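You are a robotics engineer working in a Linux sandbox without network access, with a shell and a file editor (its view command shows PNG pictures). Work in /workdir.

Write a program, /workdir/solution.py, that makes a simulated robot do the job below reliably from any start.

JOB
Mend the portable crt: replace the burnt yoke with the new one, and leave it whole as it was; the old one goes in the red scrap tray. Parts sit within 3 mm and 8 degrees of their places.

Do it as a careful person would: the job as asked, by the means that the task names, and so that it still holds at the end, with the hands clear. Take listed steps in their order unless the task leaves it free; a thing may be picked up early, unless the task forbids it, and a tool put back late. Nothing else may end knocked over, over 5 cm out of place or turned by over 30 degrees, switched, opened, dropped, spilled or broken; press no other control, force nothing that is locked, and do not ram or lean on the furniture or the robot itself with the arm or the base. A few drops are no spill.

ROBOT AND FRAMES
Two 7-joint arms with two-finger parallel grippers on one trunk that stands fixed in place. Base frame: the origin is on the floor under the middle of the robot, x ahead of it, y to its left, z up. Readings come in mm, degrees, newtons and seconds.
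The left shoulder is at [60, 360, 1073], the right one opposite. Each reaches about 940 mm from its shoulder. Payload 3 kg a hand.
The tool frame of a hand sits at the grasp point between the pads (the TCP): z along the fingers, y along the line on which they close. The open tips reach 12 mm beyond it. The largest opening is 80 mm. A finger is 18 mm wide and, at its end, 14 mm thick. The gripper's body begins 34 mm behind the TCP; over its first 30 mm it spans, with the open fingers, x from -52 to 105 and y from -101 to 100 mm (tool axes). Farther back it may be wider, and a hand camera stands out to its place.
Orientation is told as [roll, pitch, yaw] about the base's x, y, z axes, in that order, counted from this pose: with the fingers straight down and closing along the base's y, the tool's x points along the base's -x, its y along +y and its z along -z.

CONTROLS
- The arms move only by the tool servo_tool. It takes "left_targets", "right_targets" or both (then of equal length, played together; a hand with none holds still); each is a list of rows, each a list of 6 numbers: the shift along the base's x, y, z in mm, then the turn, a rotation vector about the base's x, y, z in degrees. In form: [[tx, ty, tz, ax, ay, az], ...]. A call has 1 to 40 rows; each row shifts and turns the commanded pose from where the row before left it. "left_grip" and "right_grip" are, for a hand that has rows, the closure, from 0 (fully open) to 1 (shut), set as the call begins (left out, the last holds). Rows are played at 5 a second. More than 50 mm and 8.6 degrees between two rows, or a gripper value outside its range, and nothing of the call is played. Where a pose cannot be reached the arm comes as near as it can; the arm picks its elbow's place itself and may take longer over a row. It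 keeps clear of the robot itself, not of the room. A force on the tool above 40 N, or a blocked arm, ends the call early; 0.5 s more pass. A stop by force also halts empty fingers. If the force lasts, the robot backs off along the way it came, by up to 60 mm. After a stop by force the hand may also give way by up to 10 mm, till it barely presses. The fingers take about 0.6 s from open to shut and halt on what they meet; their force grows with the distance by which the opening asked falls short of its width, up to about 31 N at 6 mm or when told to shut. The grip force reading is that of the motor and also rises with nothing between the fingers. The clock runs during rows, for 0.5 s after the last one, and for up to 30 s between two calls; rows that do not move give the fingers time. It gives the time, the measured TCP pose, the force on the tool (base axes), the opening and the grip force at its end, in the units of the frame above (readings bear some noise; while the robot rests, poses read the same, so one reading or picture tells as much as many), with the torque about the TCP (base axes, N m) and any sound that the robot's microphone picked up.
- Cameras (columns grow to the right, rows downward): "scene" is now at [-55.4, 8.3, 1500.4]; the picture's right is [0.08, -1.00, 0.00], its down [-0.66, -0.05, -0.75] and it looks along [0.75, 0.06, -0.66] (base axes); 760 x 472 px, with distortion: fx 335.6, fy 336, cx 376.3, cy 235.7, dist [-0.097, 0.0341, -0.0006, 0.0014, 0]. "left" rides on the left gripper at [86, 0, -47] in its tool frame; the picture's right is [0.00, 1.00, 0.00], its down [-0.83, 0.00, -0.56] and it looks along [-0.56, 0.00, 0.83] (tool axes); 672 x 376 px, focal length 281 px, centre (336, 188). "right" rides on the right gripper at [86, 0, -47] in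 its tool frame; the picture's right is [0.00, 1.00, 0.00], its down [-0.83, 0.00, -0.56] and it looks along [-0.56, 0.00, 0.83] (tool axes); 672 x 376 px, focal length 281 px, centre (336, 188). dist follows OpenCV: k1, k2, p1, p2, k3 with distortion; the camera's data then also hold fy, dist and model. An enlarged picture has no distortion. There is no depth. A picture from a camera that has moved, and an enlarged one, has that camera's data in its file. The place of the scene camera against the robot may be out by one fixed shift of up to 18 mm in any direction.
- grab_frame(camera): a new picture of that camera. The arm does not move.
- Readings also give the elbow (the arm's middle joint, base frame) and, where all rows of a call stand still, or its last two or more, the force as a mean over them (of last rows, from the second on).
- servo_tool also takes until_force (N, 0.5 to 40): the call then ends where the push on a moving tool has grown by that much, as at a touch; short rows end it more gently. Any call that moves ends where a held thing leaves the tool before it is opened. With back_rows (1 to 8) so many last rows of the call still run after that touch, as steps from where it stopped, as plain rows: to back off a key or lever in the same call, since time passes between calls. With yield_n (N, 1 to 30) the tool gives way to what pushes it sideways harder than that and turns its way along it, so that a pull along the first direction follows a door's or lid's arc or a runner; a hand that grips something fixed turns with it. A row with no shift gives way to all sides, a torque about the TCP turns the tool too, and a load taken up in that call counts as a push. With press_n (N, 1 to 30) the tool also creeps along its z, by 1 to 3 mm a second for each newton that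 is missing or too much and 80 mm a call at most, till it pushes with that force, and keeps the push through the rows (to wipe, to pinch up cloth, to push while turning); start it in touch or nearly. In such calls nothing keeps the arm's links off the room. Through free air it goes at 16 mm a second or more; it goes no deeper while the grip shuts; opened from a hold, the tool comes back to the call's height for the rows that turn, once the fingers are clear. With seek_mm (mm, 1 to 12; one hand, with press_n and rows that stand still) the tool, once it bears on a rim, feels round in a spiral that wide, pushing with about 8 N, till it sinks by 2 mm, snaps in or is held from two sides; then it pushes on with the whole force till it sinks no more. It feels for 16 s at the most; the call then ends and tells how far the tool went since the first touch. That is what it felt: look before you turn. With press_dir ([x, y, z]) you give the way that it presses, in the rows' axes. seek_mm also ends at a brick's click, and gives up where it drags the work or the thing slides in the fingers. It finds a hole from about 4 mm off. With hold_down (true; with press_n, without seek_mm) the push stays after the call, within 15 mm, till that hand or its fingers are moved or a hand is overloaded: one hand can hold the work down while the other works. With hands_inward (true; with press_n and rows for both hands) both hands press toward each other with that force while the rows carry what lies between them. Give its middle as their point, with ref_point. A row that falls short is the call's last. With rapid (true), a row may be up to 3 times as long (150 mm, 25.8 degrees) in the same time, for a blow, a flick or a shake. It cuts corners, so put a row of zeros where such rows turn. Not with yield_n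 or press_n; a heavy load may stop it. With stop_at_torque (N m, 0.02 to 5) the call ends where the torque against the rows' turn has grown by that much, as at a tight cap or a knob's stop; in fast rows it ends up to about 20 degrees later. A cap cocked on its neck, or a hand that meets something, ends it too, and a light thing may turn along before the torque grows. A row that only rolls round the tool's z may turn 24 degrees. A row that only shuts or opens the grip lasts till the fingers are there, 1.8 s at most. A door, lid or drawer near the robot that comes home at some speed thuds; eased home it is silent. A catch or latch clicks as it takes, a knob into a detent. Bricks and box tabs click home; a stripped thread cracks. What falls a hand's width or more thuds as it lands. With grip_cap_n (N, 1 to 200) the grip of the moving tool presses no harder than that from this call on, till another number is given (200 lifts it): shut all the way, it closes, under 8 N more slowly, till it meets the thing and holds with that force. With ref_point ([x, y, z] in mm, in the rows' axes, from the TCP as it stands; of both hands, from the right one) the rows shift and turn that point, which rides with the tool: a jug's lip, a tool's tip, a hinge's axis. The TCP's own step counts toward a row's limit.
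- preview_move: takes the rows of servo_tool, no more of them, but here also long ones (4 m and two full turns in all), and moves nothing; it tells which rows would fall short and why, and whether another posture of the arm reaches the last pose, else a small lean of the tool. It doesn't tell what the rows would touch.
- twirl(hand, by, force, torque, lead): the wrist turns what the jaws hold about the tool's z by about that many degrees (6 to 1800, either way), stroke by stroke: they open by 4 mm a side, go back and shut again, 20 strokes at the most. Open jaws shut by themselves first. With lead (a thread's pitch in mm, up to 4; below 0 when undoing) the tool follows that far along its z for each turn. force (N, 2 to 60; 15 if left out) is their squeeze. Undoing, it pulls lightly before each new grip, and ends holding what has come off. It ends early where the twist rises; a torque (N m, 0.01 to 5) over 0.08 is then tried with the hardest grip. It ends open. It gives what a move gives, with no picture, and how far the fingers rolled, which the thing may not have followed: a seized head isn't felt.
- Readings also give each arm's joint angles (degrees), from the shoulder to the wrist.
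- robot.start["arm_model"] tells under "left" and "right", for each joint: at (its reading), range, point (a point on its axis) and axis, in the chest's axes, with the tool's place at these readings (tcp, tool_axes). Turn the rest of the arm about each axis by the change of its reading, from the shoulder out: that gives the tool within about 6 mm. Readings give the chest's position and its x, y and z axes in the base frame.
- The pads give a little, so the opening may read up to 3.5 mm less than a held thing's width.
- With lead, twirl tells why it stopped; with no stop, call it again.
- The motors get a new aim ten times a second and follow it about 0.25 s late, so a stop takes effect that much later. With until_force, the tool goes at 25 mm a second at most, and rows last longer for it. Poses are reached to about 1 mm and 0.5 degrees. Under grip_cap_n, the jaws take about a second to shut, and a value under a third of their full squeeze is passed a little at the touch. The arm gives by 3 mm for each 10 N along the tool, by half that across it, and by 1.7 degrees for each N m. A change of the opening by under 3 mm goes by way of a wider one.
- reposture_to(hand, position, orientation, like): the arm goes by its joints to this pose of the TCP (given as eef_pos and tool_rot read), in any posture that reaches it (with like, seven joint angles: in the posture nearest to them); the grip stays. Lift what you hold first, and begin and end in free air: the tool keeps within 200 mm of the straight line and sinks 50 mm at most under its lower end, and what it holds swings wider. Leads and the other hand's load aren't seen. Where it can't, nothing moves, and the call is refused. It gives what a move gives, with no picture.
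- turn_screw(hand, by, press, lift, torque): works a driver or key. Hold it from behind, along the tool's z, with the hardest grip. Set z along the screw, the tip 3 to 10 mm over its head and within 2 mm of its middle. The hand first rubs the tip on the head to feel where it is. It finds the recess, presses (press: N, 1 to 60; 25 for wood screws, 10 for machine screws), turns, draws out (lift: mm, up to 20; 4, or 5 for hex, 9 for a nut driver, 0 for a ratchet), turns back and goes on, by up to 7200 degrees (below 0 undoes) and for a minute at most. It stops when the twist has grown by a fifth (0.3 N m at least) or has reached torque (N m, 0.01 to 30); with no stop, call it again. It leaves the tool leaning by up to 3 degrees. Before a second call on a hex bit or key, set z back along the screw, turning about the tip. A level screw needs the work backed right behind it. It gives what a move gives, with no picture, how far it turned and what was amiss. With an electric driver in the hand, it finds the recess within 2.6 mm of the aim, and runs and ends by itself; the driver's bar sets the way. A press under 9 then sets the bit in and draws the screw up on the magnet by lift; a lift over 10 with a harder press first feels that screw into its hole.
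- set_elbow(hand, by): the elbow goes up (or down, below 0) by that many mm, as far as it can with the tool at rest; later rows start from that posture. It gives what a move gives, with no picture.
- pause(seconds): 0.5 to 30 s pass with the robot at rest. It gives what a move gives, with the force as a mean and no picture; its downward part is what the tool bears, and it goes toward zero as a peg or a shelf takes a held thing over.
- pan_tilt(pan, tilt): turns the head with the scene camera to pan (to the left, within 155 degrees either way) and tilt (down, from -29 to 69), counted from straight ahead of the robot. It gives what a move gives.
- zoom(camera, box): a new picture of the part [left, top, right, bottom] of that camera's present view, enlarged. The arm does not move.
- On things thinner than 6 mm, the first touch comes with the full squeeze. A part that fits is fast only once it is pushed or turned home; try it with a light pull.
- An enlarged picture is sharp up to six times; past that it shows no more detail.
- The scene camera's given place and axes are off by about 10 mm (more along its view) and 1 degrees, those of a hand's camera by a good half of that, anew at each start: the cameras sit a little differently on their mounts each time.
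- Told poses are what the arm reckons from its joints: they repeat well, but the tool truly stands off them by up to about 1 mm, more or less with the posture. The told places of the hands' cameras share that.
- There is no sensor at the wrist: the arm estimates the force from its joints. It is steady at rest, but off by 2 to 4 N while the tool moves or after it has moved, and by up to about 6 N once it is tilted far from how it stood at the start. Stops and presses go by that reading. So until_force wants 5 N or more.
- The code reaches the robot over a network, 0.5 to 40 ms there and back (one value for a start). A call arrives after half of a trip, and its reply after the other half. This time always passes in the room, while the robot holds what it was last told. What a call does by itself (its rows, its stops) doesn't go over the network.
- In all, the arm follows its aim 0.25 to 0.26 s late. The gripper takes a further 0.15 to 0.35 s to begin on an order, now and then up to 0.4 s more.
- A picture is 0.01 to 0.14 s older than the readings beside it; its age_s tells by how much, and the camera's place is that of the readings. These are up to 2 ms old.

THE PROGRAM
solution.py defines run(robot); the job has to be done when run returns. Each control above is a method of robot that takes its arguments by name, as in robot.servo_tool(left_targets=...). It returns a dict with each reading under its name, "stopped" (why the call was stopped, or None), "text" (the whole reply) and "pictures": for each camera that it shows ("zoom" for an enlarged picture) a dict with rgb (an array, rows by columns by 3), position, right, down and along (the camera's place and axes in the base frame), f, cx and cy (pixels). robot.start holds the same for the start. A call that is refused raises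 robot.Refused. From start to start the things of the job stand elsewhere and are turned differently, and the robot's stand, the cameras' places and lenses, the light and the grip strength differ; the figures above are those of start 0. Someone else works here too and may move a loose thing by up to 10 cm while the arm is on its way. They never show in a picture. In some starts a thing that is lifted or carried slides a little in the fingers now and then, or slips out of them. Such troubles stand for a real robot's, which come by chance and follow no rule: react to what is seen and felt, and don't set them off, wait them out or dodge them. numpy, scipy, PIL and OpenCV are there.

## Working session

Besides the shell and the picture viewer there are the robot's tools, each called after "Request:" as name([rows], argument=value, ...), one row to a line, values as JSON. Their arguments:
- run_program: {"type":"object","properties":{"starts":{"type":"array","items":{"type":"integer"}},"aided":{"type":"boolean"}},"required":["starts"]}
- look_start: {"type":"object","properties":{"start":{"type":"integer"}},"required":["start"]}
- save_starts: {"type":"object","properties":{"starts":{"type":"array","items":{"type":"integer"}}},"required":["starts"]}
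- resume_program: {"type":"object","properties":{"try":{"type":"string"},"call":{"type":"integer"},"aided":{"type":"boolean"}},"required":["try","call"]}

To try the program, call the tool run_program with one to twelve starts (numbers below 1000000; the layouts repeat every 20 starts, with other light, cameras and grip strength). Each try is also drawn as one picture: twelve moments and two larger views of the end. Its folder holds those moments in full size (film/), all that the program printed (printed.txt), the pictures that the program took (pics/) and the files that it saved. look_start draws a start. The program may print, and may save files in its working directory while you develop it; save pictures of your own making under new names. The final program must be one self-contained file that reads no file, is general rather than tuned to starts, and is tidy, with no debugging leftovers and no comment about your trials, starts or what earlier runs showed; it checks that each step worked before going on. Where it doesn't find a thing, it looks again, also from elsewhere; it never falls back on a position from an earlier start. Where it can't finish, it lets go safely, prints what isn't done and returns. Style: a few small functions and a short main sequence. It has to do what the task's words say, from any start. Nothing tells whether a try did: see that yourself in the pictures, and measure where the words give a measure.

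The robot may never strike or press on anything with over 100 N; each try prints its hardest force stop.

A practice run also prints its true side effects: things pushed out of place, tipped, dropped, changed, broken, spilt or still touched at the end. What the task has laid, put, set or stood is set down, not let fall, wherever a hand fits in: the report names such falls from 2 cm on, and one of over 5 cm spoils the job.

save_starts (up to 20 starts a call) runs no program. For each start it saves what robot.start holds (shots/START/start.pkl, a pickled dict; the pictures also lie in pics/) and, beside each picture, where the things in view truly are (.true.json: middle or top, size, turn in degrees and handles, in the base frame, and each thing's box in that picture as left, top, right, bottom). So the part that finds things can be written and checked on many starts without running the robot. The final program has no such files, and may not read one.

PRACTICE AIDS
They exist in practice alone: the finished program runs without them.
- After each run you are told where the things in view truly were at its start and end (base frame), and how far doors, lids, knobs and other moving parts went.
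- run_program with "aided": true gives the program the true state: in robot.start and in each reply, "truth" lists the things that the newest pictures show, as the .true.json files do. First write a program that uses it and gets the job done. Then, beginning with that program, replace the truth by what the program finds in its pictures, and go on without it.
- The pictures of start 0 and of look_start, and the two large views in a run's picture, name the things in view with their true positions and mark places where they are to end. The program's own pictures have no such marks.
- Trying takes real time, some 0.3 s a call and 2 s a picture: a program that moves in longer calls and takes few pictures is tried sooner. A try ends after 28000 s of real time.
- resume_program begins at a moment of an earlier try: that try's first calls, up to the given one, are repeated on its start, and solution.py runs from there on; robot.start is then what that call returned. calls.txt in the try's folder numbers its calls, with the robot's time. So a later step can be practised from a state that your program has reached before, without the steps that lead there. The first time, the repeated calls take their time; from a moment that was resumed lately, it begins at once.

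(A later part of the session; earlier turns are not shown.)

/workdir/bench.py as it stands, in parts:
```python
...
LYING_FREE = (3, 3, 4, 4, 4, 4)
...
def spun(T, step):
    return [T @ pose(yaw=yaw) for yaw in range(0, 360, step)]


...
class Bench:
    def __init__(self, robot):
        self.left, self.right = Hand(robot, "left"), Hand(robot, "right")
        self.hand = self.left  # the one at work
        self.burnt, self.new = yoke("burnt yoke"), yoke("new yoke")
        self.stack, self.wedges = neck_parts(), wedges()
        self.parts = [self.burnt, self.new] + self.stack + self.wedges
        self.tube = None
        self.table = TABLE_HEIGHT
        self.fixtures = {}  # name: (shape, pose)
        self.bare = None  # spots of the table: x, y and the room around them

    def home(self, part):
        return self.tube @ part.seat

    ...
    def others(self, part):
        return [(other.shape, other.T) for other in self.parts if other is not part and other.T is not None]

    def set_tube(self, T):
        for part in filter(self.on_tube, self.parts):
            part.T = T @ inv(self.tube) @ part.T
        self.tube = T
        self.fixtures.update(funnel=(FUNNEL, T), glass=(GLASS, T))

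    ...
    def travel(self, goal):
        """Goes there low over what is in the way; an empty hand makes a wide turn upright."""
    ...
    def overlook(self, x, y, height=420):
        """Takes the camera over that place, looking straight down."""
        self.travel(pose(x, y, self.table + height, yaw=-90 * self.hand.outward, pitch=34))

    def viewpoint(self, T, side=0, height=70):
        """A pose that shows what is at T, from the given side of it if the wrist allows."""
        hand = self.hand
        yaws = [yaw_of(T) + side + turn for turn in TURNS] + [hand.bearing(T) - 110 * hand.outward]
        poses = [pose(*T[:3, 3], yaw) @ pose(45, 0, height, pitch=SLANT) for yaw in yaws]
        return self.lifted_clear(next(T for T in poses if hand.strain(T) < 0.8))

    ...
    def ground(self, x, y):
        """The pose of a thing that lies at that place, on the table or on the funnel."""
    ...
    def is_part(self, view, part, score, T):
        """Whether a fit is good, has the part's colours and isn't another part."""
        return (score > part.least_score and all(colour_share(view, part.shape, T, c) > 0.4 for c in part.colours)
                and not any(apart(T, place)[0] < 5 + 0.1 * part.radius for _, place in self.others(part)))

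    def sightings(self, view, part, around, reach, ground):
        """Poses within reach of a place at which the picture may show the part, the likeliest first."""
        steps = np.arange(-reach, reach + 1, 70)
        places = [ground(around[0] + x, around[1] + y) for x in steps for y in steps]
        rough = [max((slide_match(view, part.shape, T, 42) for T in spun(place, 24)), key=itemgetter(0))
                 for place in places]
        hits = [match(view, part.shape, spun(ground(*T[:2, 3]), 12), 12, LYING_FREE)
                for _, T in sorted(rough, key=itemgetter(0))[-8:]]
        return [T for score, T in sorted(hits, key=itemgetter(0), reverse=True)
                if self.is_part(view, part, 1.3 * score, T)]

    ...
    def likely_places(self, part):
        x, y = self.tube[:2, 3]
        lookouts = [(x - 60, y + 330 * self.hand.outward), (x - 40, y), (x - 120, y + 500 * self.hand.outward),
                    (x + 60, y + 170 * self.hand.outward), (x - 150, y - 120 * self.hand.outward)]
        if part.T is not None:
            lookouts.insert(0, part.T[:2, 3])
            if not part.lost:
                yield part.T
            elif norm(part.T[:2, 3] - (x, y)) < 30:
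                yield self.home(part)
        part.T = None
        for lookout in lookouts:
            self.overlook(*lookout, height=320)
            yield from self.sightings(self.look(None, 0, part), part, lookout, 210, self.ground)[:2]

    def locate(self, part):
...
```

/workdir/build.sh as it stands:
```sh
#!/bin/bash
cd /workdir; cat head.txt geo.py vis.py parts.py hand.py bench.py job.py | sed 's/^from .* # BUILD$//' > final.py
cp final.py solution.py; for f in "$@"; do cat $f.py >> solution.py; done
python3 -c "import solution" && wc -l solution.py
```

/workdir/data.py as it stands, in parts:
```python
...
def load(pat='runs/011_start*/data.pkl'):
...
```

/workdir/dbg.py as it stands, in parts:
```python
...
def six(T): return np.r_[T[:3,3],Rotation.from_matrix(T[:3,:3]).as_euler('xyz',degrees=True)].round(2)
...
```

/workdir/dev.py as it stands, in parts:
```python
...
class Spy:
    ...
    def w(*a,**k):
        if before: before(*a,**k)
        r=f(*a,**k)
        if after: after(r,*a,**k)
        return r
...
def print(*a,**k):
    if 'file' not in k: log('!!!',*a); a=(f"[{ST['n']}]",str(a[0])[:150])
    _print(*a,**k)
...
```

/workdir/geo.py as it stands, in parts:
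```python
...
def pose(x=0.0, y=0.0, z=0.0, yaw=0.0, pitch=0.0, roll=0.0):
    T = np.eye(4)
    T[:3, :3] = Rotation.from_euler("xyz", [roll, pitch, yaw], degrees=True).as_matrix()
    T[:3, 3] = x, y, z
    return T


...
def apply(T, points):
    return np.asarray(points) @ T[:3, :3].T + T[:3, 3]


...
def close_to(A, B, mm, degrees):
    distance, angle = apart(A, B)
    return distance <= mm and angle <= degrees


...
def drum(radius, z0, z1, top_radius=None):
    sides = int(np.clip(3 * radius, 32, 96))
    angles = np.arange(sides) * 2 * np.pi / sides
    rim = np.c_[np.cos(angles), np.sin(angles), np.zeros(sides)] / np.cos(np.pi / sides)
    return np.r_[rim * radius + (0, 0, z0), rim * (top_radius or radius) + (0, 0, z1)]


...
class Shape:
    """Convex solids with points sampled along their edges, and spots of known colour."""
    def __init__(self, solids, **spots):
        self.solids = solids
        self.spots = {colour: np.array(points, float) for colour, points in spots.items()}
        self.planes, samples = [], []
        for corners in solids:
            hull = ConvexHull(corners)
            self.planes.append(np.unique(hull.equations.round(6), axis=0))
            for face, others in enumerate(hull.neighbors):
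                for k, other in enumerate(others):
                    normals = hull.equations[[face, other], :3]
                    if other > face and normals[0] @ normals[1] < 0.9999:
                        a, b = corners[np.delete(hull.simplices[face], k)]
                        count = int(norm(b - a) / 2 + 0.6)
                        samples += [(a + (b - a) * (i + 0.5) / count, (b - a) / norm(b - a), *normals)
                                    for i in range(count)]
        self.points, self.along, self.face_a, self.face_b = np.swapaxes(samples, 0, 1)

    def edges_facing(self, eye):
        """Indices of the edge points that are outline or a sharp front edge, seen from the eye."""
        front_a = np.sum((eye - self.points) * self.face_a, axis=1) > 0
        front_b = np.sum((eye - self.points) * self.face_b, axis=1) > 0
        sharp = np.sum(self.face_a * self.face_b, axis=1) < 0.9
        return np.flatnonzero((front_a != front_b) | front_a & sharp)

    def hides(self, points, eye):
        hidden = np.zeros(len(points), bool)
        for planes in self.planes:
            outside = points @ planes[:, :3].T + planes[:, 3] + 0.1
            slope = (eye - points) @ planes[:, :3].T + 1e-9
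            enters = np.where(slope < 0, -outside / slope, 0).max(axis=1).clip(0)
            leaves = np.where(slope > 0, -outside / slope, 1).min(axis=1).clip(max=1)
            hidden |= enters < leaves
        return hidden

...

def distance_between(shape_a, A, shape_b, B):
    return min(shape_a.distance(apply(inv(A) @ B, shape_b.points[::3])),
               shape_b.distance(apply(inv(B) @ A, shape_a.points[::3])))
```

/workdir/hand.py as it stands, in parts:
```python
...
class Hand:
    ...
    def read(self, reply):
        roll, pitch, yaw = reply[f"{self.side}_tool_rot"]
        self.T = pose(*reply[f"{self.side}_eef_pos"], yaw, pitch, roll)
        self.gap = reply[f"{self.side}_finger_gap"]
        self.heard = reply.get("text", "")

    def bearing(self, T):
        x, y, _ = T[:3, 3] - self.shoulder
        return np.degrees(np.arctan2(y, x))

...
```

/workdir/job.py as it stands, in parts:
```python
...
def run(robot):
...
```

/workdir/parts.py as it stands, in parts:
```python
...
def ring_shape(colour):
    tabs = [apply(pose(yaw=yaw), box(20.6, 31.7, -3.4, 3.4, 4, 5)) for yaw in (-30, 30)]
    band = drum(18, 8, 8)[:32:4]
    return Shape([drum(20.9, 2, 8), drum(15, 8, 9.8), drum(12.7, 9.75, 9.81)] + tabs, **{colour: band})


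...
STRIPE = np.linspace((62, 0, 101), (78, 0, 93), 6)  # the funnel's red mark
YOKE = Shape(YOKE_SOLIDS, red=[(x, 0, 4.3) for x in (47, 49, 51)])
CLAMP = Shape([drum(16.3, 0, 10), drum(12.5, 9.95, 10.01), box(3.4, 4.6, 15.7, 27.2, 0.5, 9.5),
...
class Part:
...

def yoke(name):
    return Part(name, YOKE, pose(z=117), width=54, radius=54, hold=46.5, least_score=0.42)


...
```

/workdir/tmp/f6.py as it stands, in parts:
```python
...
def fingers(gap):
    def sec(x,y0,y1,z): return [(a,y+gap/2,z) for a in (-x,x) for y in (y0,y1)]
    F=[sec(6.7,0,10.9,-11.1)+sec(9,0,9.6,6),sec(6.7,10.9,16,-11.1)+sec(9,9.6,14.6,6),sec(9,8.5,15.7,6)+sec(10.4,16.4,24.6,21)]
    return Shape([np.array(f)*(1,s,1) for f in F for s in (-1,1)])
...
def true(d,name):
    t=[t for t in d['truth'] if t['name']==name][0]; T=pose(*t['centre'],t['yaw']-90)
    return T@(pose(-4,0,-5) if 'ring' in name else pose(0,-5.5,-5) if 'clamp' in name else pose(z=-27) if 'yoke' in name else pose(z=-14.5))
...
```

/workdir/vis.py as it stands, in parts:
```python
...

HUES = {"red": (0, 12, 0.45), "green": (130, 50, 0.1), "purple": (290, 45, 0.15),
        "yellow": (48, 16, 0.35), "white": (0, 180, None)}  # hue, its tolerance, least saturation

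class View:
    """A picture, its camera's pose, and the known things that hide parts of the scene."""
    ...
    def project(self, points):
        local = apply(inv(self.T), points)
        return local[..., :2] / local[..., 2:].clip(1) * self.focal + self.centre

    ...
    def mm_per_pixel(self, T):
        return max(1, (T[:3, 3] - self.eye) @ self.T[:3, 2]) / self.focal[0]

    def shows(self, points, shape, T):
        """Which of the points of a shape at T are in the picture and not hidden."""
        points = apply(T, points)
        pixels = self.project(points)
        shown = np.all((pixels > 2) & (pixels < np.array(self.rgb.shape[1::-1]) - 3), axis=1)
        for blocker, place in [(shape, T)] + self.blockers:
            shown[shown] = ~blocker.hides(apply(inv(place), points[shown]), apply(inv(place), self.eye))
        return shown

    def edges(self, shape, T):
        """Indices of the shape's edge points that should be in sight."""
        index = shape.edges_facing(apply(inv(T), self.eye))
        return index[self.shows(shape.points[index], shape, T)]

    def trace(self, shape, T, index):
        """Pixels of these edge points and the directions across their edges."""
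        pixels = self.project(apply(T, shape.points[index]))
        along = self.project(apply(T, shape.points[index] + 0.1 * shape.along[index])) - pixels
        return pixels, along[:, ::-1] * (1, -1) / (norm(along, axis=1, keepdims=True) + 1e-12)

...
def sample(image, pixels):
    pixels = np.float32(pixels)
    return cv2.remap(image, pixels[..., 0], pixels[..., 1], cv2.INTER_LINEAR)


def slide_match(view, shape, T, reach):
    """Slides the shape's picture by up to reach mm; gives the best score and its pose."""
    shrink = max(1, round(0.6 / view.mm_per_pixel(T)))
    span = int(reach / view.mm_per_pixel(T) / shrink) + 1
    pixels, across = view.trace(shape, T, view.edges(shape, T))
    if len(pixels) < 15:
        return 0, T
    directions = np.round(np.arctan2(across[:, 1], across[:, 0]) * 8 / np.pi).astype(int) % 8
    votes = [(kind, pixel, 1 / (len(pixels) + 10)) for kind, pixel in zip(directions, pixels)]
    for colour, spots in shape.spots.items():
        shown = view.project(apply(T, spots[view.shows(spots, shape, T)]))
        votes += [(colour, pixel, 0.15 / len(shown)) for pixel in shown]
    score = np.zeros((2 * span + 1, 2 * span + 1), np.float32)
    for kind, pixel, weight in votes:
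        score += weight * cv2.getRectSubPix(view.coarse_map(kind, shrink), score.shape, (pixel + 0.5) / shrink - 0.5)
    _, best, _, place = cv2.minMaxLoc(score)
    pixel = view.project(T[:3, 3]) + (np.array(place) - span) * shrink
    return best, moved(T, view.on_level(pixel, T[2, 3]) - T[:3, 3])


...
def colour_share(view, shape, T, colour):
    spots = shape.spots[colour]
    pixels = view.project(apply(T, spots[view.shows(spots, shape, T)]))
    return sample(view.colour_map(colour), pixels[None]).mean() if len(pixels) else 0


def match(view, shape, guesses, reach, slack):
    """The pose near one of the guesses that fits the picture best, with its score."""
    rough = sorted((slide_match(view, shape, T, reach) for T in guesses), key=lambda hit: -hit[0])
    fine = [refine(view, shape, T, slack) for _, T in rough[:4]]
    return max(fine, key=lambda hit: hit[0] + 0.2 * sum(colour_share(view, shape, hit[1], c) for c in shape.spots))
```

```bash
cd /workdir && ls runs/013_start13/pics | head -60; python3 -c "
import pickle
V=pickle.load(open('runs/013_start13/views.pkl','rb'))
for i,v in enumerate(V): print(i,v['n'],v['tag'],v['name'],end=' | ')
"; cat dbg.py mont.py data.py
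```

```text
000_left.json
000_left.png
000_right.json
000_right.png
000_scene.json
000_scene.png
002_zoom.json
002_zoom.png
008_zoom.json
008_zoom.png
013_left.json
013_left.png
016_zoom.json
016_zoom.png
018_zoom.json
018_zoom.png
021_zoom.json
021_zoom.png
027_zoom.json
027_zoom.png
029_zoom.json
029_zoom.png
036_left.json
036_left.png
039_left.json
039_left.png
042_zoom.json
042_zoom.png
049_left.json
049_left.png
053_zoom.json
053_zoom.png
074_zoom.json
074_zoom.png
080_left.json
080_left.png
084_zoom.json
084_zoom.png
106_zoom.json
106_zoom.png
112_left.json
112_left.png
116_zoom.json
116_zoom.png
136_zoom.json
136_zoom.png
142_left.json
142_left.png
145_zoom.json
145_zoom.png
153_left.json
153_left.png
157_left.json
157_left.png
160_left.json
160_left.png
163_left.json
163_left.png
165_left.json
165_left.png
0 2 ['wake', 'find_own_fingers'] zoom | 1 6 ['wake', 'find_own_fingers'] zoom | 2 10 ['get_to_know', 'find_socket_board'] grab_frame | 3 12 ['find_socket_board', 'inspect'] zoom | 4 14 ['get_to_know', 'true_camera'] zoom | 5 16 ['get_to_know', 'true_camera'] zoom | 6 20 ['get_to_know', 'true_camera'] zoom | 7 22 ['get_to_know', 'true_camera'] zoom | 8 27 ['get_to_know', 'survey'] grab_frame | 9 30 ['locate', 'likely_places'] grab_frame | 10 32 ['locate', 'inspect'] zoom | 11 37 ['bring', 'survey'] grab_frame | 12 40 ['locate', 'inspect'] zoom | 13 58 ['locate', 'inspect'] zoom | 14 63 ['bring', 'survey'] grab_frame | 15 66 ['locate', 'inspect'] zoom | 16 85 ['locate', 'inspect'] zoom | 17 90 ['bring', 'survey'] grab_frame | 18 93 ['locate', 'inspect'] zoom | 19 111 ['locate', 'inspect'] zoom | 20 116 ['bring', 'survey'] grab_frame | 21 119 ['locate', 'inspect'] zoom | 22 126 ['bring', 'survey'] grab_frame | 23 129 ['locate', 'likely_places'] grab_frame | 24 131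 ['locate', 'likely_places'] grab_frame | 25 133 ['locate', 'likely_places'] grab_frame | 26 135 ['locate', 'likely_places'] grab_frame | 27 142 ['bring', 'survey'] grab_frame | 28 145 ['locate', 'likely_places'] grab_frame | 29 147 ['locate', 'likely_places'] grab_frame | 30 149 ['locate', 'likely_places'] grab_frame | 31 151 ['locate', 'likely_places'] grab_frame | 32 158 ['bring', 'survey'] grab_frame | 33 161 ['locate', 'likely_places'] grab_frame | 34 163 ['locate', 'likely_places'] grab_frame | 35 165 ['locate', 'likely_places'] grab_frame | 36 167 ['locate', 'likely_places'] grab_frame | 37 174 ['bring', 'survey'] grab_frame | 38 177 ['locate', 'likely_places'] grab_frame | 39 179 ['locate', 'likely_places'] grab_frame | 40 181 ['locate', 'likely_places'] grab_frame | 41 183 ['locate', 'likely_places'] grab_frame | 42 190 ['bring', 'survey'] grab_frame | 43 193 ['locate', 'likely_places'] grab_frame | 44 195 ['locate', 'likely_places'] grab_frame | 45 197 ['locate', 'likely_places'] grab_frame | 46 199 ['locate', 'likely_places'] grab_frame | 47 206 ['bring', 'survey'] grab_frame | 48 209 ['locate', 'likely_places'] grab_frame | 49 211 ['locate', 'likely_places'] grab_frame | 50 213 ['locate', 'likely_places'] grab_frame | 51 215 ['locate', 'likely_places'] grab_frame | import numpy as np, cv2
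from geo import *
def draw(view, items, S=2, gamma=.7, text=''):
    im=((view.rgb[:,:,::-1]/255.).clip(0,1)**gamma*255).astype(np.uint8); im=cv2.resize(im,None,fx=S,fy=S,interpolation=cv2.INTER_CUBIC)
    cols=[(0,255,0),(255,0,255),(255,255,0),(0,128,255)]
    for k,(shape,T) in enumerate(items):
        px,_=view.trace(shape,T,view.edges(shape,T))
        for u,v in (px+.5)*S-.5: cv2.circle(im,(int(u*16),int(v*16)),20,cols[k%4],-1,cv2.LINE_AA,4)
        for c,sp in shape.spots.items():
            for u,v in (view.project(apply(T,sp[view.shows(sp,shape,T)]))+.5)*S-.5: cv2.circle(im,(int(u),int(v)),3,(255,128,0),1)
    cv2.putText(im,text,(5,18),0,.55,(0,255,255),2)
    return im
def mont(ims,nc,out='tmp/m.png'):
    h=max(i.shape[0] for i in ims); w=max(i.shape[1] for i in ims)
    W=np.zeros((h*((len(ims)+nc-1)//nc),w*nc,3),np.uint8)
    for k,i in enumerate(ims): W[k//nc*h:k//nc*h+i.shape[0],k%nc*w:k%nc*w+i.shape[1]]=i
    cv2.imwrite(out,W)
def six(T): return np.r_[T[:3,3],Rotation.from_matrix(T[:3,:3]).as_euler('xyz',degrees=True)].round(2)
np.set_printoptions(suppress=True,linewidth=200,precision=2)
import sys
from PIL import Image
# mont.py out ncols maxw files...
out,nc,w=sys.argv[1],int(sys.argv[2]),int(sys.argv[3]); ims=[Image.open(f).convert('RGB') for f in sys.argv[4:]]
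ims=[i.resize((w,int(i.height*w/i.width)),Image.LANCZOS) if i.width>w else i for i in ims]
w=max(i.width for i in ims)
rows=[ims[i:i+nc] for i in range(0,len(ims),nc)]
W=Image.new('RGB',(w*nc,sum(max(i.height for i in r) for r in rows))); y=0
for r in rows:
    for k,i in enumerate(r): W.paste(i,(k*w,y))
    y+=max(i.height for i in r)
W.save(out)
import pickle,cv2,numpy as np,glob
from geo import *
def load(pat='runs/011_start*/data.pkl'):
    D=[]
    for f in sorted(glob.glob(pat)):
        for d in pickle.load(open(f,'rb')):
            d['pic']['rgb']=cv2.imdecode(d['pic']['rgb'],1); d['start']=int(f.split('start')[1].split('/')[0])
            if 'p' in d: d['H']=pose(*d['p'],d['rot'][2],d['rot'][1],d['rot'][0])
            D.append(d)
    return D
```

```bash
cd /workdir && P=runs/013_start13/pics; python3 mont.py tmp/m.png 2 672 $P/145_zoom.png $P/142_left.png $P/116_zoom.png $P/160_left.png; python3 - <<'E'
import cv2,numpy as np
im=cv2.imread('runs/013_start13/pics/145_zoom.png'); print(im.shape)
E
```

```text
(376, 672, 3)
```

View /workdir/tmp/m.png

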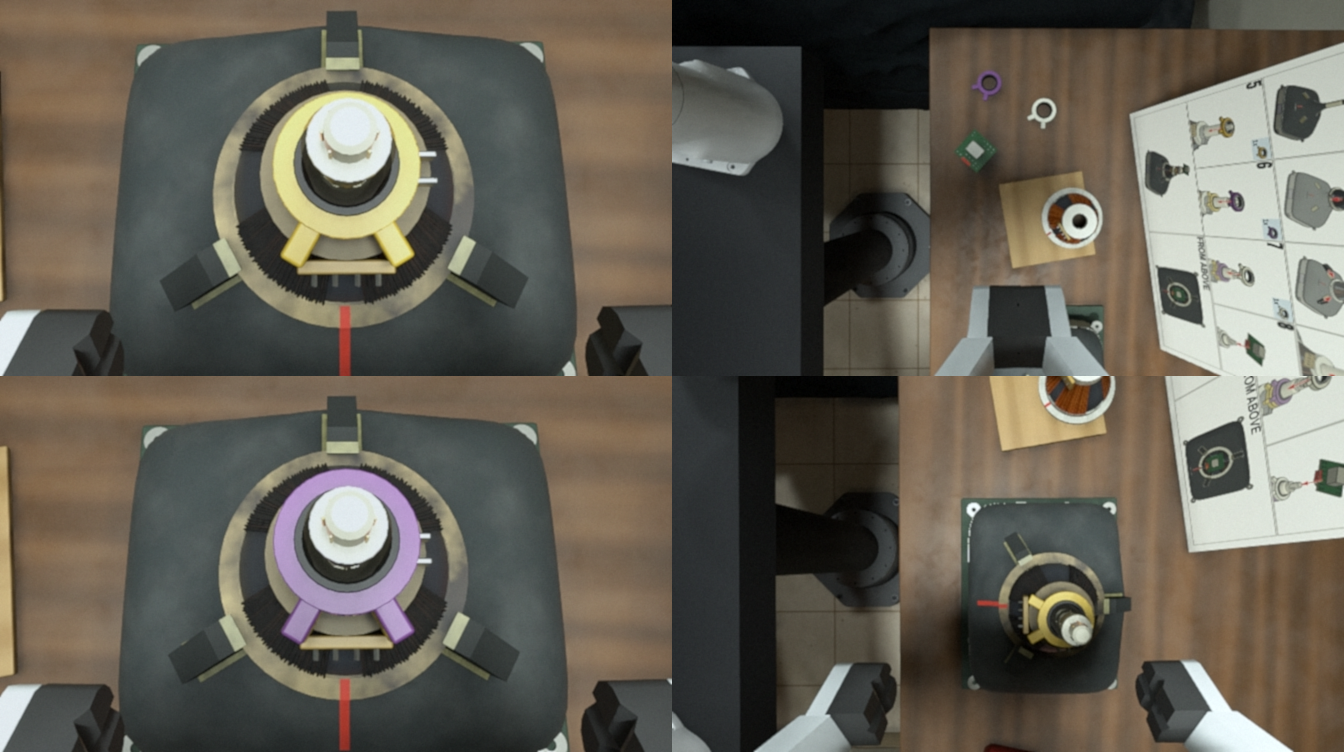

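```bash
cd /workdir && cat tmp/f6.py | head -60; cat > views.py <<'E'
import pickle,glob,cv2,numpy as np
from bench import *
def load(run):
    V=pickle.load(open(f'runs/{run}/views.pkl','rb'))
    F=sorted([f for f in glob.glob(f'runs/{run}/pics/*.png') if not f.split('/')[-1].startswith('000_')],key=lambda f:int(f.split('/')[-1].split('_')[0]))
    F=F[-len(V):] if len(F)!=len(V) else F
    for v,f in zip(V,F): v['file']=f
    return V
def view(v,blockers=True):
    p=dict(v['pic']); p['rgb']=cv2.imread(v['file'])[:,:,::-1]
    return View(p,v['mount'],[(Shape(fingers(v['gap'])),v['H'])] if blockers else [])
def at(V,n): return next(v for v in V if v['n']==n)
E
python3 - <<'E'
from views import *
V=load('013_start13')
for n,name in((66,'white'),(85,'white'),(93,'purple'),(111,'purple'),(119,'yellow')):
    v=at(V,n); w=view(v); T=v['parts'][name+' ring']
    s=ring_shape(name); px=w.project(apply(T,s.spots[name]))
    c=sample(w.smooth,px[None]); print(n,name,np.median(c[0],0).round(),np.median(cv2.cvtColor(c,cv2.COLOR_RGB2HSV)[0],0).round(2))
E
```

```text
import sys; sys.path.insert(0,'.')
from tune import *; import data,pickle
def fingers(gap):
    def sec(x,y0,y1,z): return [(a,y+gap/2,z) for a in (-x,x) for y in (y0,y1)]
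    F=[sec(6.7,0,10.9,-11.1)+sec(9,0,9.6,6),sec(6.7,10.9,16,-11.1)+sec(9,9.6,14.6,6),sec(9,8.5,15.7,6)+sec(10.4,16.4,24.6,21)]
    return Shape([np.array(f)*(1,s,1) for f in F for s in (-1,1)])
D=data.load(); M={}; W=pose(pitch=34)
s=pickle.load(open('shots/0/start.pkl','rb')); CAM=inv(pose(*s['left_eef_pos']))@View(s['pictures']['left']).T; print(CAM)
for d in D:
    d['H']=View(d['pic']).T@inv(CAM)
    if d['tag']=='fingers':
        v=View(d['pic']); q,T=match(v,fingers(80),[raised(d['H'],z) for z in range(-24,25,2)],22,(3,3,3,.1,.1,.5))
        M[d['start'],d['side']]=inv(v.T)@d['H']@inv(T)@v.T
def turned(c,a): return apply(pose(yaw=a),c)
def ring(R,H,h,t1,tw,ta,tz,zb,zh): return Shape([drum(R,2,zb),drum(H,zb,zh),drum(h,zh-.05,zh+.01)]+[turned(box(R-.3,t1,-tw,tw,2.5,tz),a) for a in (-ta,ta)])
def clamp(R,h,e1,ei,eo,ez): return Shape([drum(R,0,10),drum(h,9.95,10.01)]+[box(s*ei,s*eo,R-.6,e1,10-ez,ez) for s in (-1,1)])
def yoke(F,fz,B,C,cz,h,t0,t1,tw,tz,mw,m0): return Shape([drum(F,0,fz),drum(B,fz,45,25),drum(C,46,cz),drum(h,cz-.05,cz+.01),box(t0,t1,-tw,tw,37,tz),box(m0,F,-mw,mw,fz,fz+.3)])
def neck(T,tz,B,bz,s0,z0,s1,z1,sw): return Shape([drum(T,bz,tz),drum(B,bz-4,bz),slab([(s0,z0),(s1,z1),(s1,z1-.2)],sw)])
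def board(cx,cy,cz,r0,r1,ry): return Shape([box(-27,27,-27,27,14.4,16),box(-cx,cx,-cy,cy,16,cz),drum(12.5,0,14.4),box(r0,r1,-ry,ry,16,16.3)])
P={'ring':(ring,dict(R=21,H=15,h=12.3,t1=31.5,tw=3.5,ta=30,tz=7.5,zb=8,zh=10),('zb',)),
'clamp':(clamp,dict(R=16.5,h=12.5,e1=28,ei=3,eo=4.5,ez=9.5),()),
'yoke':(yoke,dict(F=53,fz=4,B=45,C=27,cz=54,h=12.5,t0=28,t1=31.5,tw=17,tz=53,mw=2,m0=45),()),
'neck':(neck,dict(T=6.5,tz=237,B=11,bz=224,s0=55,z0=105,s1=85,z1=90,sw=2.5),()),
'board':(board,dict(cx=9.8,cy=12.8,cz=28.6,r0=23,r1=27.2,ry=9),())}
SEAT={'socket':224,'white':202,'purple':192,'yellow':182,'neck':172,'new':117,'burnt':117}
def true(d,name):
    t=[t for t in d['truth'] if t['name']==name][0]; T=pose(*t['centre'],t['yaw']-90)
    return T@(pose(-4,0,-5) if 'ring' in name else pose(0,-5.5,-5) if 'clamp' in name else pose(z=-27) if 'yoke' in name else pose(z=-14.5))
if __name__=='__main__':
  ims=[]
  for kind in sys.argv[1:]:
    mk,p,fx=P[kind]; S=mk(**p); obs=[]; info=[]
    for d in D:
        t=d['tag']
        if kind=='neck':
            if not(t.startswith('neck') or t.startswith('home') and 'board' not in t): continue
            T=pose(*d['C'][:2],740,180)
        elif kind in t and ':' in t: T=true(d,t.split(':')[1])
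        else: continue
        v=View(d['pic'],M[d['start'],d['side']],[(fingers(d['gap']),d['H'])])
        sl=(2,2,3,.5,.5,3) if kind!='yoke' else (2,2,3,3,3,3)
        if kind=='neck': sl=(2,2,.5,.1,.1,1)
        if t.startswith('home') and kind not in('neck','board'): v.blockers.append((Shape([drum(11.3,100,224),drum(6.5,224,237)]),pose(*d['C'][:2],740)))
        sl=sl[:2]+(.15,)+sl[3:]
        q,F=match(v,S,[T],3,sl); obs.append([v,at_height(F,T[2,3])]); info.append((d,T))
    p=tune(mk,p,obs,sl,6,fixed=fx); S=mk(**p)
    E=np.array([six(inv(T)@o[2]) for o,(d,T) in zip(obs,info)]); print(E.mean(0),E.std(0))
    if kind in('yoke','neck'): ims+=[draw(o[0],[(S,o[2])],1.2)[:,150:-150] for o in obs[::max(1,len(obs)//6)][:6]]
  mont(ims,4)
66 white [255. 255. 255.] [114.57   0.   254.7 ]
85 white [224. 234. 221.] [1.0511e+02 5.0000e-02 2.3380e+02]
93 purple [186. 157. 207.] [2.7428e+02 2.3000e-01 2.0743e+02]
111 purple [130. 101. 148.] [277.11   0.32 148.04]
119 yellow [226. 228. 159.] [ 59.76   0.3  227.92]
```

```bash
cd /workdir && python3 - <<'E'
import sys; sys.path.insert(0,'tmp')
from f6 import D,M,true
from parts import *
import collections
R=collections.defaultdict(list)
for d in D:
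    t=d['tag']
    if ':' in t and 'ring' in t and not t.startswith('neck'):
        name=t.split(':')[1]; c=name.split()[0]; T=true(d,name); w=View(d['pic'],M[d['start'],d['side']])
        s=ring_shape(c); px=w.project(apply(T,s.spots[c])); k=sample(w.smooth,px[None])
        R[c].append((d['start'],d['side'],t.split(':')[0],np.median(k[0],0).round(),np.median(cv2.cvtColor(k,cv2.COLOR_RGB2HSV)[0],0).round(2)))
np.set_printoptions(suppress=True)
for c in R:
    print(c)
    for r in R[c]: print('  ',*r)
E
```

```text
[[  0.     0.83   0.56 -85.9 ]
 [  1.    -0.    -0.     0.1 ]
 [  0.     0.56  -0.83  47.7 ]
 [  0.     0.     0.     1.  ]]
white
   11 left home [222. 217. 199.] [ 46.93   0.1  222.36]
   11 left table [171. 165. 146.] [ 46.99   0.15 170.82]
   13 left home [238. 249. 242.] [138.39   0.04 248.63]
   13 left table [206. 216. 201.] [100.11   0.06 215.65]
   22 left home [255. 255. 254.] [155.6    0.   254.67]
   3 left home [246. 244. 243.] [ 25.43   0.01 246.18]
   3 left table [253. 250. 233.] [ 53.32   0.08 252.54]
purple
   11 left home [157. 126. 152.] [308.7    0.19 156.57]
   11 left table [117.  84. 116.] [302.51   0.28 117.19]
   13 left home [194. 169. 216.] [272.57   0.22 215.96]
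   13 left table [140. 110. 158.] [276.83   0.3  158.11]
   3 left home [254. 222. 255.] [299.87   0.13 254.58]
   3 left table [186. 142. 195.] [289.78   0.27 194.52]
yellow
   11 left home [229. 201. 120.] [ 44.89   0.48 228.88]
   11 left table [180. 152.  72.] [ 44.21   0.6  180.4 ]
   11 left held [187. 162.  96.] [ 42.72   0.48 186.91]
   13 left home [243. 242. 166.] [ 59.39   0.32 243.46]
   13 left table [219. 203. 110.] [ 51.01   0.5  219.32]
   3 left home [255. 255. 214.] [ 59.94   0.16 254.8 ]
   3 left table [252. 229. 133.] [ 48.45   0.47 251.85]
```

```bash
cd /workdir && python3 - <<'E'
import re
def sub(f,a,b,n=1):
    s=open(f).read(); assert s.count(a)>=1,(f,a); open(f,'w').write(s.replace(a,b) if n==0 else s.replace(a,b,n))
sub('geo.py','''        self.points, self.along, self.face_a, self.face_b = np.swapaxes(samples, 0, 1)
''','''        self.points, self.along, self.face_a, self.face_b = np.swapaxes(samples, 0, 1)
        self.middle = (self.points.min(axis=0) + self.points.max(axis=0)) / 2
        self.radius = norm(self.points - self.middle, axis=1).max() + 1
''')
sub('geo.py','''        hidden = np.zeros(len(points), bool)
        for planes in self.planes:
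''','''        hidden = np.zeros(len(points), bool)
        near = norm(np.cross(points - eye, self.middle - eye), axis=1) < self.radius * norm(points - eye, axis=1)
        for planes in self.planes if near.any() else ():
''')
sub('geo.py','''def distance_between(shape_a, A, shape_b, B):
''','''def distance_between(shape_a, A, shape_b, B):
    at_least = norm(apply(A, shape_a.middle) - apply(B, shape_b.middle)) - shape_a.radius - shape_b.radius
    if at_least > 25:
        return at_least
''')
sub('vis.py','''"purple": (290, 45, 0.15),
        "yellow": (48, 16, 0.35)''','''"purple": (290, 45, 0.1),
        "yellow": (52, 18, 0.2)''')
sub('vis.py','''    def edges(self, shape, T):
        """Indices of the shape's edge points that should be in sight."""
        index = shape.edges_facing(apply(inv(T), self.eye))
''','''    def edges(self, shape, T, every=1):
        """Indices of the shape's edge points that should be in sight."""
        index = shape.edges_facing(apply(inv(T), self.eye))[::every]
''')
sub('vis.py','view.trace(shape, T, view.edges(shape, T))','view.trace(shape, T, view.edges(shape, T, 1 + int(shape.radius * view.mm_per_pixel(T) / 30)))')
sub('parts.py','red=[(x, 0, 4.3) for x in (47, 49, 51)])','red=[(x, 0, 4.3) for x in (47, 49, 51)], white=drum(20, 54, 54)[:60:10])')
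sub('parts.py','''def yoke(name):
    return Part(name, YOKE, pose(z=117), width=54, radius=54, hold=46.5, least_score=0.42)''','''def yoke(name, *colours):
    return Part(name, YOKE, pose(z=117), width=54, radius=54, hold=46.5, least_score=0.42, colours=colours)''')
sub('bench.py','yoke("new yoke")','yoke("new yoke", "white")')
sub('bench.py','''        self.travel(pose(x, y, self.table + height, yaw=-90 * self.hand.outward, pitch=34))''','''        yaw = self.hand.bearing(pose(x, y)) - 95 * self.hand.outward
        self.travel(pose(x, y, self.table + height, yaw, pitch=34))''')
sub('bench.py','''        """Whether a fit is good, has the part's colours and isn't another part."""
        return (score > part.least_score and all(colour_share(view, part.shape, T, c) > 0.4 for c in part.colours)
''','''        """Whether a fit is good, is in the part's place or has its colours, and isn't another part."""
        in_place = part.T is not None and any(close_to(T, place, 5, 180) for place in (part.T, self.home(part)))
        return (score > part.least_score
                and (in_place or all(colour_share(view, part.shape, T, colour) > 0.4 for colour in part.colours))
''')
sub('bench.py','''        part.T = None
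        for lookout in lookouts:
            self.overlook(*lookout, height=320)
''','''        for lookout in lookouts:
            with suppress(Mishap):
                self.overlook(*lookout, height=320)
''')
E
cat > tmp/prof.py <<'E'
import sys; sys.path.insert(0,'.')
from views import *
import cProfile,pstats,time,types
from dbg import six
class R: start=pickle.load(open('shots/13/start.pkl','rb'))
V=load('013_start13')
def setup(v):
    b=Bench(R); b.tube=v['tube']; b.table=b.tube[2,3]; b.set_tube(b.tube)
    for p in b.parts: p.T=v['parts'][p.name]
    b.hand=getattr(b,v['side']); b.hand.T=v['H']; b.hand.gap=v['gap']
    return b
def f():
  for n,name in((30,'new yoke'),(129,'purple ring'),(129,'white ring'),(129,'socket board')):
    v=at(V,n); b=setup(v); p=[p for p in b.parts if p.name==name][0]; w=view(v); w.blockers+=b.others(p)
    t=time.time(); S=b.sightings(w,p,(530,230),210,b.ground); print(name,time.time()-t,[six(T) for T in S[:3]])
  b.hand.move=lambda *a,**k:None
  t=time.time(); b.travel(b.viewpoint(b.tube,height=280)); print('travel',time.time()-t)
cProfile.run('f()','tmp/prof.out'); pstats.Stats('tmp/prof.out').sort_stats('cumtime').print_stats(18)
E
python3 tmp/prof.py | cut -c1-200
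```

```text
new yoke 14.957732915878296 [array([ 642.88,  190.41,  747.89,   -0.77,   -0.26, -127.02]), array([ 642.89,  190.41,  747.85,   -0.76,   -0.27, -127.13]), array([ 642.89,  190.4 ,  747.85,   -0.76,   
purple ring 6.181142568588257 [array([ 496.4 ,  429.66,  739.36,   -2.15,    0.05, -135.47]), array([ 496.39,  429.7 ,  739.27,   -2.31,    0.31, -135.55])]
white ring 6.140856504440308 [array([ 593.15,  379.91,  743.43,    0.15,    0.59, -122.14])]
socket board 7.043458461761475 [array([ 473.94,  307.61,  742.81,   -0.4 ,    0.26, -133.25]), array([554.03,  16.36, 740.14,  -2.55,  -0.98,  92.39]), array([553.99,  16.05, 739.8 ,  -2.55,  -0.78,  
travel 0.05964517593383789
Wed Dec 23 16:21:29 2026    tmp/prof.out

         20536930 function calls (20461195 primitive calls) in 34.882 seconds

   Ordered by: cumulative time
   List reduced from 305 to 18 due to restriction <18>

   ncalls  tottime  percall  cumtime  percall filename:lineno(function)
        1    0.000    0.000   34.882   34.882 {built-in method builtins.exec}
        1    0.001    0.001   34.882   34.882 <string>:1(<module>)
        1    0.002    0.002   34.881   34.881 /workdir/tmp/prof.py:12(f)
        4    0.003    0.001   34.323    8.581 /workdir/bench.py:121(sightings)
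     3900    4.447    0.001   29.916    0.008 /workdir/vis.py:99(slide_match)
17491/5731    0.016    0.000   25.024    0.004 {built-in method builtins.max}
     3136    0.051    0.000   24.734    0.008 /workdir/bench.py:125(<genexpr>)
    10174    1.051    0.000   21.652    0.002 /workdir/vis.py:43(shows)
   104944    5.606    0.000   15.898    0.000 /workdir/geo.py:116(hides)
     4645    0.065    0.000   13.594    0.003 /workdir/vis.py:52(edges)
       32    0.001    0.000    9.422    0.294 /workdir/vis.py:161(match)
315104/251228    0.155    0.000    5.369    0.000 {built-in method builtins.sorted}
      992    0.007    0.000    5.241    0.005 /workdir/vis.py:163(<genexpr>)
      128    0.138    0.001    3.900    0.030 /workdir/vis.py:132(refine)
   567808    3.382    0.000    3.382    0.000 {method 'reduce' of 'numpy.ufunc' objects}
```

```bash
cd /workdir && cat > sub.py <<'E'
def sub(f,a,b,n=1):
    s=open(f).read(); assert s.count(a)>=1,(f,a); open(f,'w').write(s.replace(a,b) if n==0 else s.replace(a,b,n))
E
python3 - <<'E'
from sub import sub
sub('geo.py','''        near = norm(np.cross(points - eye, self.middle - eye), axis=1) < self.radius * norm(points - eye, axis=1)
        for planes in self.planes if near.any() else ():
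''','''        depths = (points - eye) @ (self.middle - eye) / norm(points - eye, axis=1)
        if np.all(np.hypot(depths, self.radius) < norm(self.middle - eye)):
            return hidden
        for planes in self.planes:
''')
sub('vis.py','''            shown[shown] = ~blocker.hides(apply(inv(place), points[shown]), apply(inv(place), self.eye))
''','''            into = inv(place)
            shown[shown] = ~blocker.hides(apply(into, points[shown]), apply(into, self.eye))
''')
sub('bench.py','''        hits = [match(view, part.shape, spun(ground(*T[:2, 3]), 12), 12, LYING_FREE)
                for _, T in sorted(rough, key=itemgetter(0))[-8:]]
''','''        rough = [T for _, T in sorted(rough, key=itemgetter(0), reverse=True)[:10]]
        hits = [match(view, part.shape, spun(ground(*T[:2, 3]), 12), 12, LYING_FREE)
                for k, T in enumerate(rough) if not any(close_to(T, better, 8, 180) for better in rough[:k])]
''')
E
python3 tmp/prof.py | cut -c1-200 | head -5; ./build.sh dev
```

```text
new yoke 7.708900690078735 [array([642.85, 190.4 , 748.14,  -0.5 ,   0.61, -53.67])]
purple ring 4.251025199890137 [array([ 496.39,  429.7 ,  739.27,   -2.31,    0.31, -135.55])]
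white ring 4.288402557373047 [array([ 593.15,  379.91,  743.43,    0.15,    0.59, -122.14])]
socket board 5.068493604660034 [array([ 473.94,  307.61,  742.81,   -0.4 ,    0.26, -133.25]), array([554.03,  16.36, 740.14,  -2.55,  -0.98,  92.39]), array([633.13,  15.72, 739.96,   2.48,  -0.48,  
travel 0.061461448669433594
1138 solution.py
```

Request:
run_program(starts=[13,0], aided=true)

```text
start 13: the program ran to its end; ended at 1068 s after 518 calls; force stops 0; side effects: none; picture: runs/014_start13/film.png
truly, at the start (base frame, mm): new yoke middle [643.0, 190.0, 773.0], turned -56.0 degrees; yoke wedge middle [557.0, -156.0, 853.0], turned -120.0 degrees; yoke wedge middle [655.0, -100.0, 853.0], turned 0.0 degrees; yoke wedge middle [557.0, -44.0, 853.0], turned 120.0 degrees; yellow magnet ring middle [586.0, -100.0, 927.0], turned -90.0 degrees; purple magnet ring middle [586.0, -100.0, 937.0], turned -90.0 degrees; white magnet ring middle [586.0, -100.0, 947.0], turned -90.0 degrees; neck clamp middle [590.0, -106.0, 917.0], turned -90.0 degrees; socket board middle [590.0, -100.0, 979.0], turned -90.0 degrees; burnt yoke middle [590.0, -100.0, 884.0], turned -90.0 degrees; scrap top [574.0, -409.0, 744.0], turned -102.0 degrees; yoke board middle [600.0, 187.0, 743.0], turned -81.0 degrees; tube leaflet middle [869.0, 178.0, 873.0], turned -83.0 degrees; portable tube middle [590.0, -100.0, 862.0], turned -90.0 degrees
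truly, at the end (base frame, mm): new yoke middle [590.0, -99.0, 884.0], turned -89.0 degrees; yoke wedge middle [560.0, -156.0, 854.0], turned -119.0 degrees; yoke wedge middle [656.0, -99.0, 853.0], turned 0.0 degrees; yoke wedge middle [560.0, -43.0, 853.0], turned 119.0 degrees; yellow magnet ring middle [587.0, -99.0, 927.0], turned -90.0 degrees; purple magnet ring middle [587.0, -100.0, 937.0], turned -89.0 degrees; white magnet ring middle [586.0, -99.0, 947.0], turned -89.0 degrees; neck clamp middle [590.0, -105.0, 917.0], turned -90.0 degrees; socket board middle [590.0, -100.0, 979.0], turned -90.0 degrees; burnt yoke middle [574.0, -409.0, 771.0], turned -135.0 degrees; scrap top [574.0, -409.0, 744.0], turned -102.0 degrees; red scrap tray middle [574.0, -409.0, 756.0], turned -102.0 degrees
[516] The yoke is replaced and the tube is whole again.
real 742 cpu 73

start 0: the program ran to its end; ended at 839 s after 391 calls; force stops 0; side effects: none; picture: runs/014_start0/film.png
truly, at the start (base frame, mm): new yoke middle [737.0, 272.0, 772.0], turned -34.0 degrees; yoke wedge middle [707.0, -156.0, 853.0], turned -120.0 degrees; yoke wedge middle [805.0, -100.0, 853.0], turned 0.0 degrees; yoke wedge middle [707.0, -44.0, 853.0], turned 120.0 degrees; yellow magnet ring middle [736.0, -100.0, 927.0], turned -90.0 degrees; purple magnet ring middle [736.0, -100.0, 937.0], turned -90.0 degrees; white magnet ring middle [736.0, -100.0, 947.0], turned -90.0 degrees; neck clamp middle [740.0, -106.0, 917.0], turned -90.0 degrees; socket board middle [740.0, -100.0, 979.0], turned -90.0 degrees; burnt yoke middle [740.0, -100.0, 884.0], turned -90.0 degrees; scrap top [791.0, -376.0, 744.0], turned -92.0 degrees
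truly, at the end (base frame, mm): new yoke middle [740.0, -100.0, 884.0], turned -90.0 degrees; yoke wedge middle [704.0, -164.0, 851.0], turned -119.0 degrees; yoke wedge middle [813.0, -99.0, 851.0], turned 0.0 degrees; yoke wedge middle [709.0, -44.0, 854.0], turned 120.0 degrees; yellow magnet ring middle [645.0, 451.0, 745.0], turned -45.0 degrees; purple magnet ring middle [743.0, 452.0, 745.0], turned -41.0 degrees; white magnet ring middle [598.0, 209.0, 745.0], turned -50.0 degrees; neck clamp middle [820.0, 351.0, 745.0], turned -51.0 degrees; socket board middle [623.0, 331.0, 754.0], turned -38.0 degrees; burnt yoke middle [790.0, -375.0, 771.0], turned -132.0 degrees; scrap top [791.0, -376.0, 744.0], turned -92.0 degrees
[325] Trying again: the right hand was held up: out of reach.
[335] Trying again: the right hand was held up: out of reach.
[345] Trying again: the right hand was held up: out of reach.
[355] Trying again: the right hand was held up: out of reach.
[365] Trying again: the right hand was held up: out of reach.
[375] Trying again: the right hand was held up: out of reach.
[385] Trying again: the right hand was held up: out of reach.
[389] Stopped: the wedge at 180 degrees could not be slid to its place. Not done: push in the wedge at 180 degrees; push in the wedge at 60 degrees; put bac
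real 535 cpu 54
```

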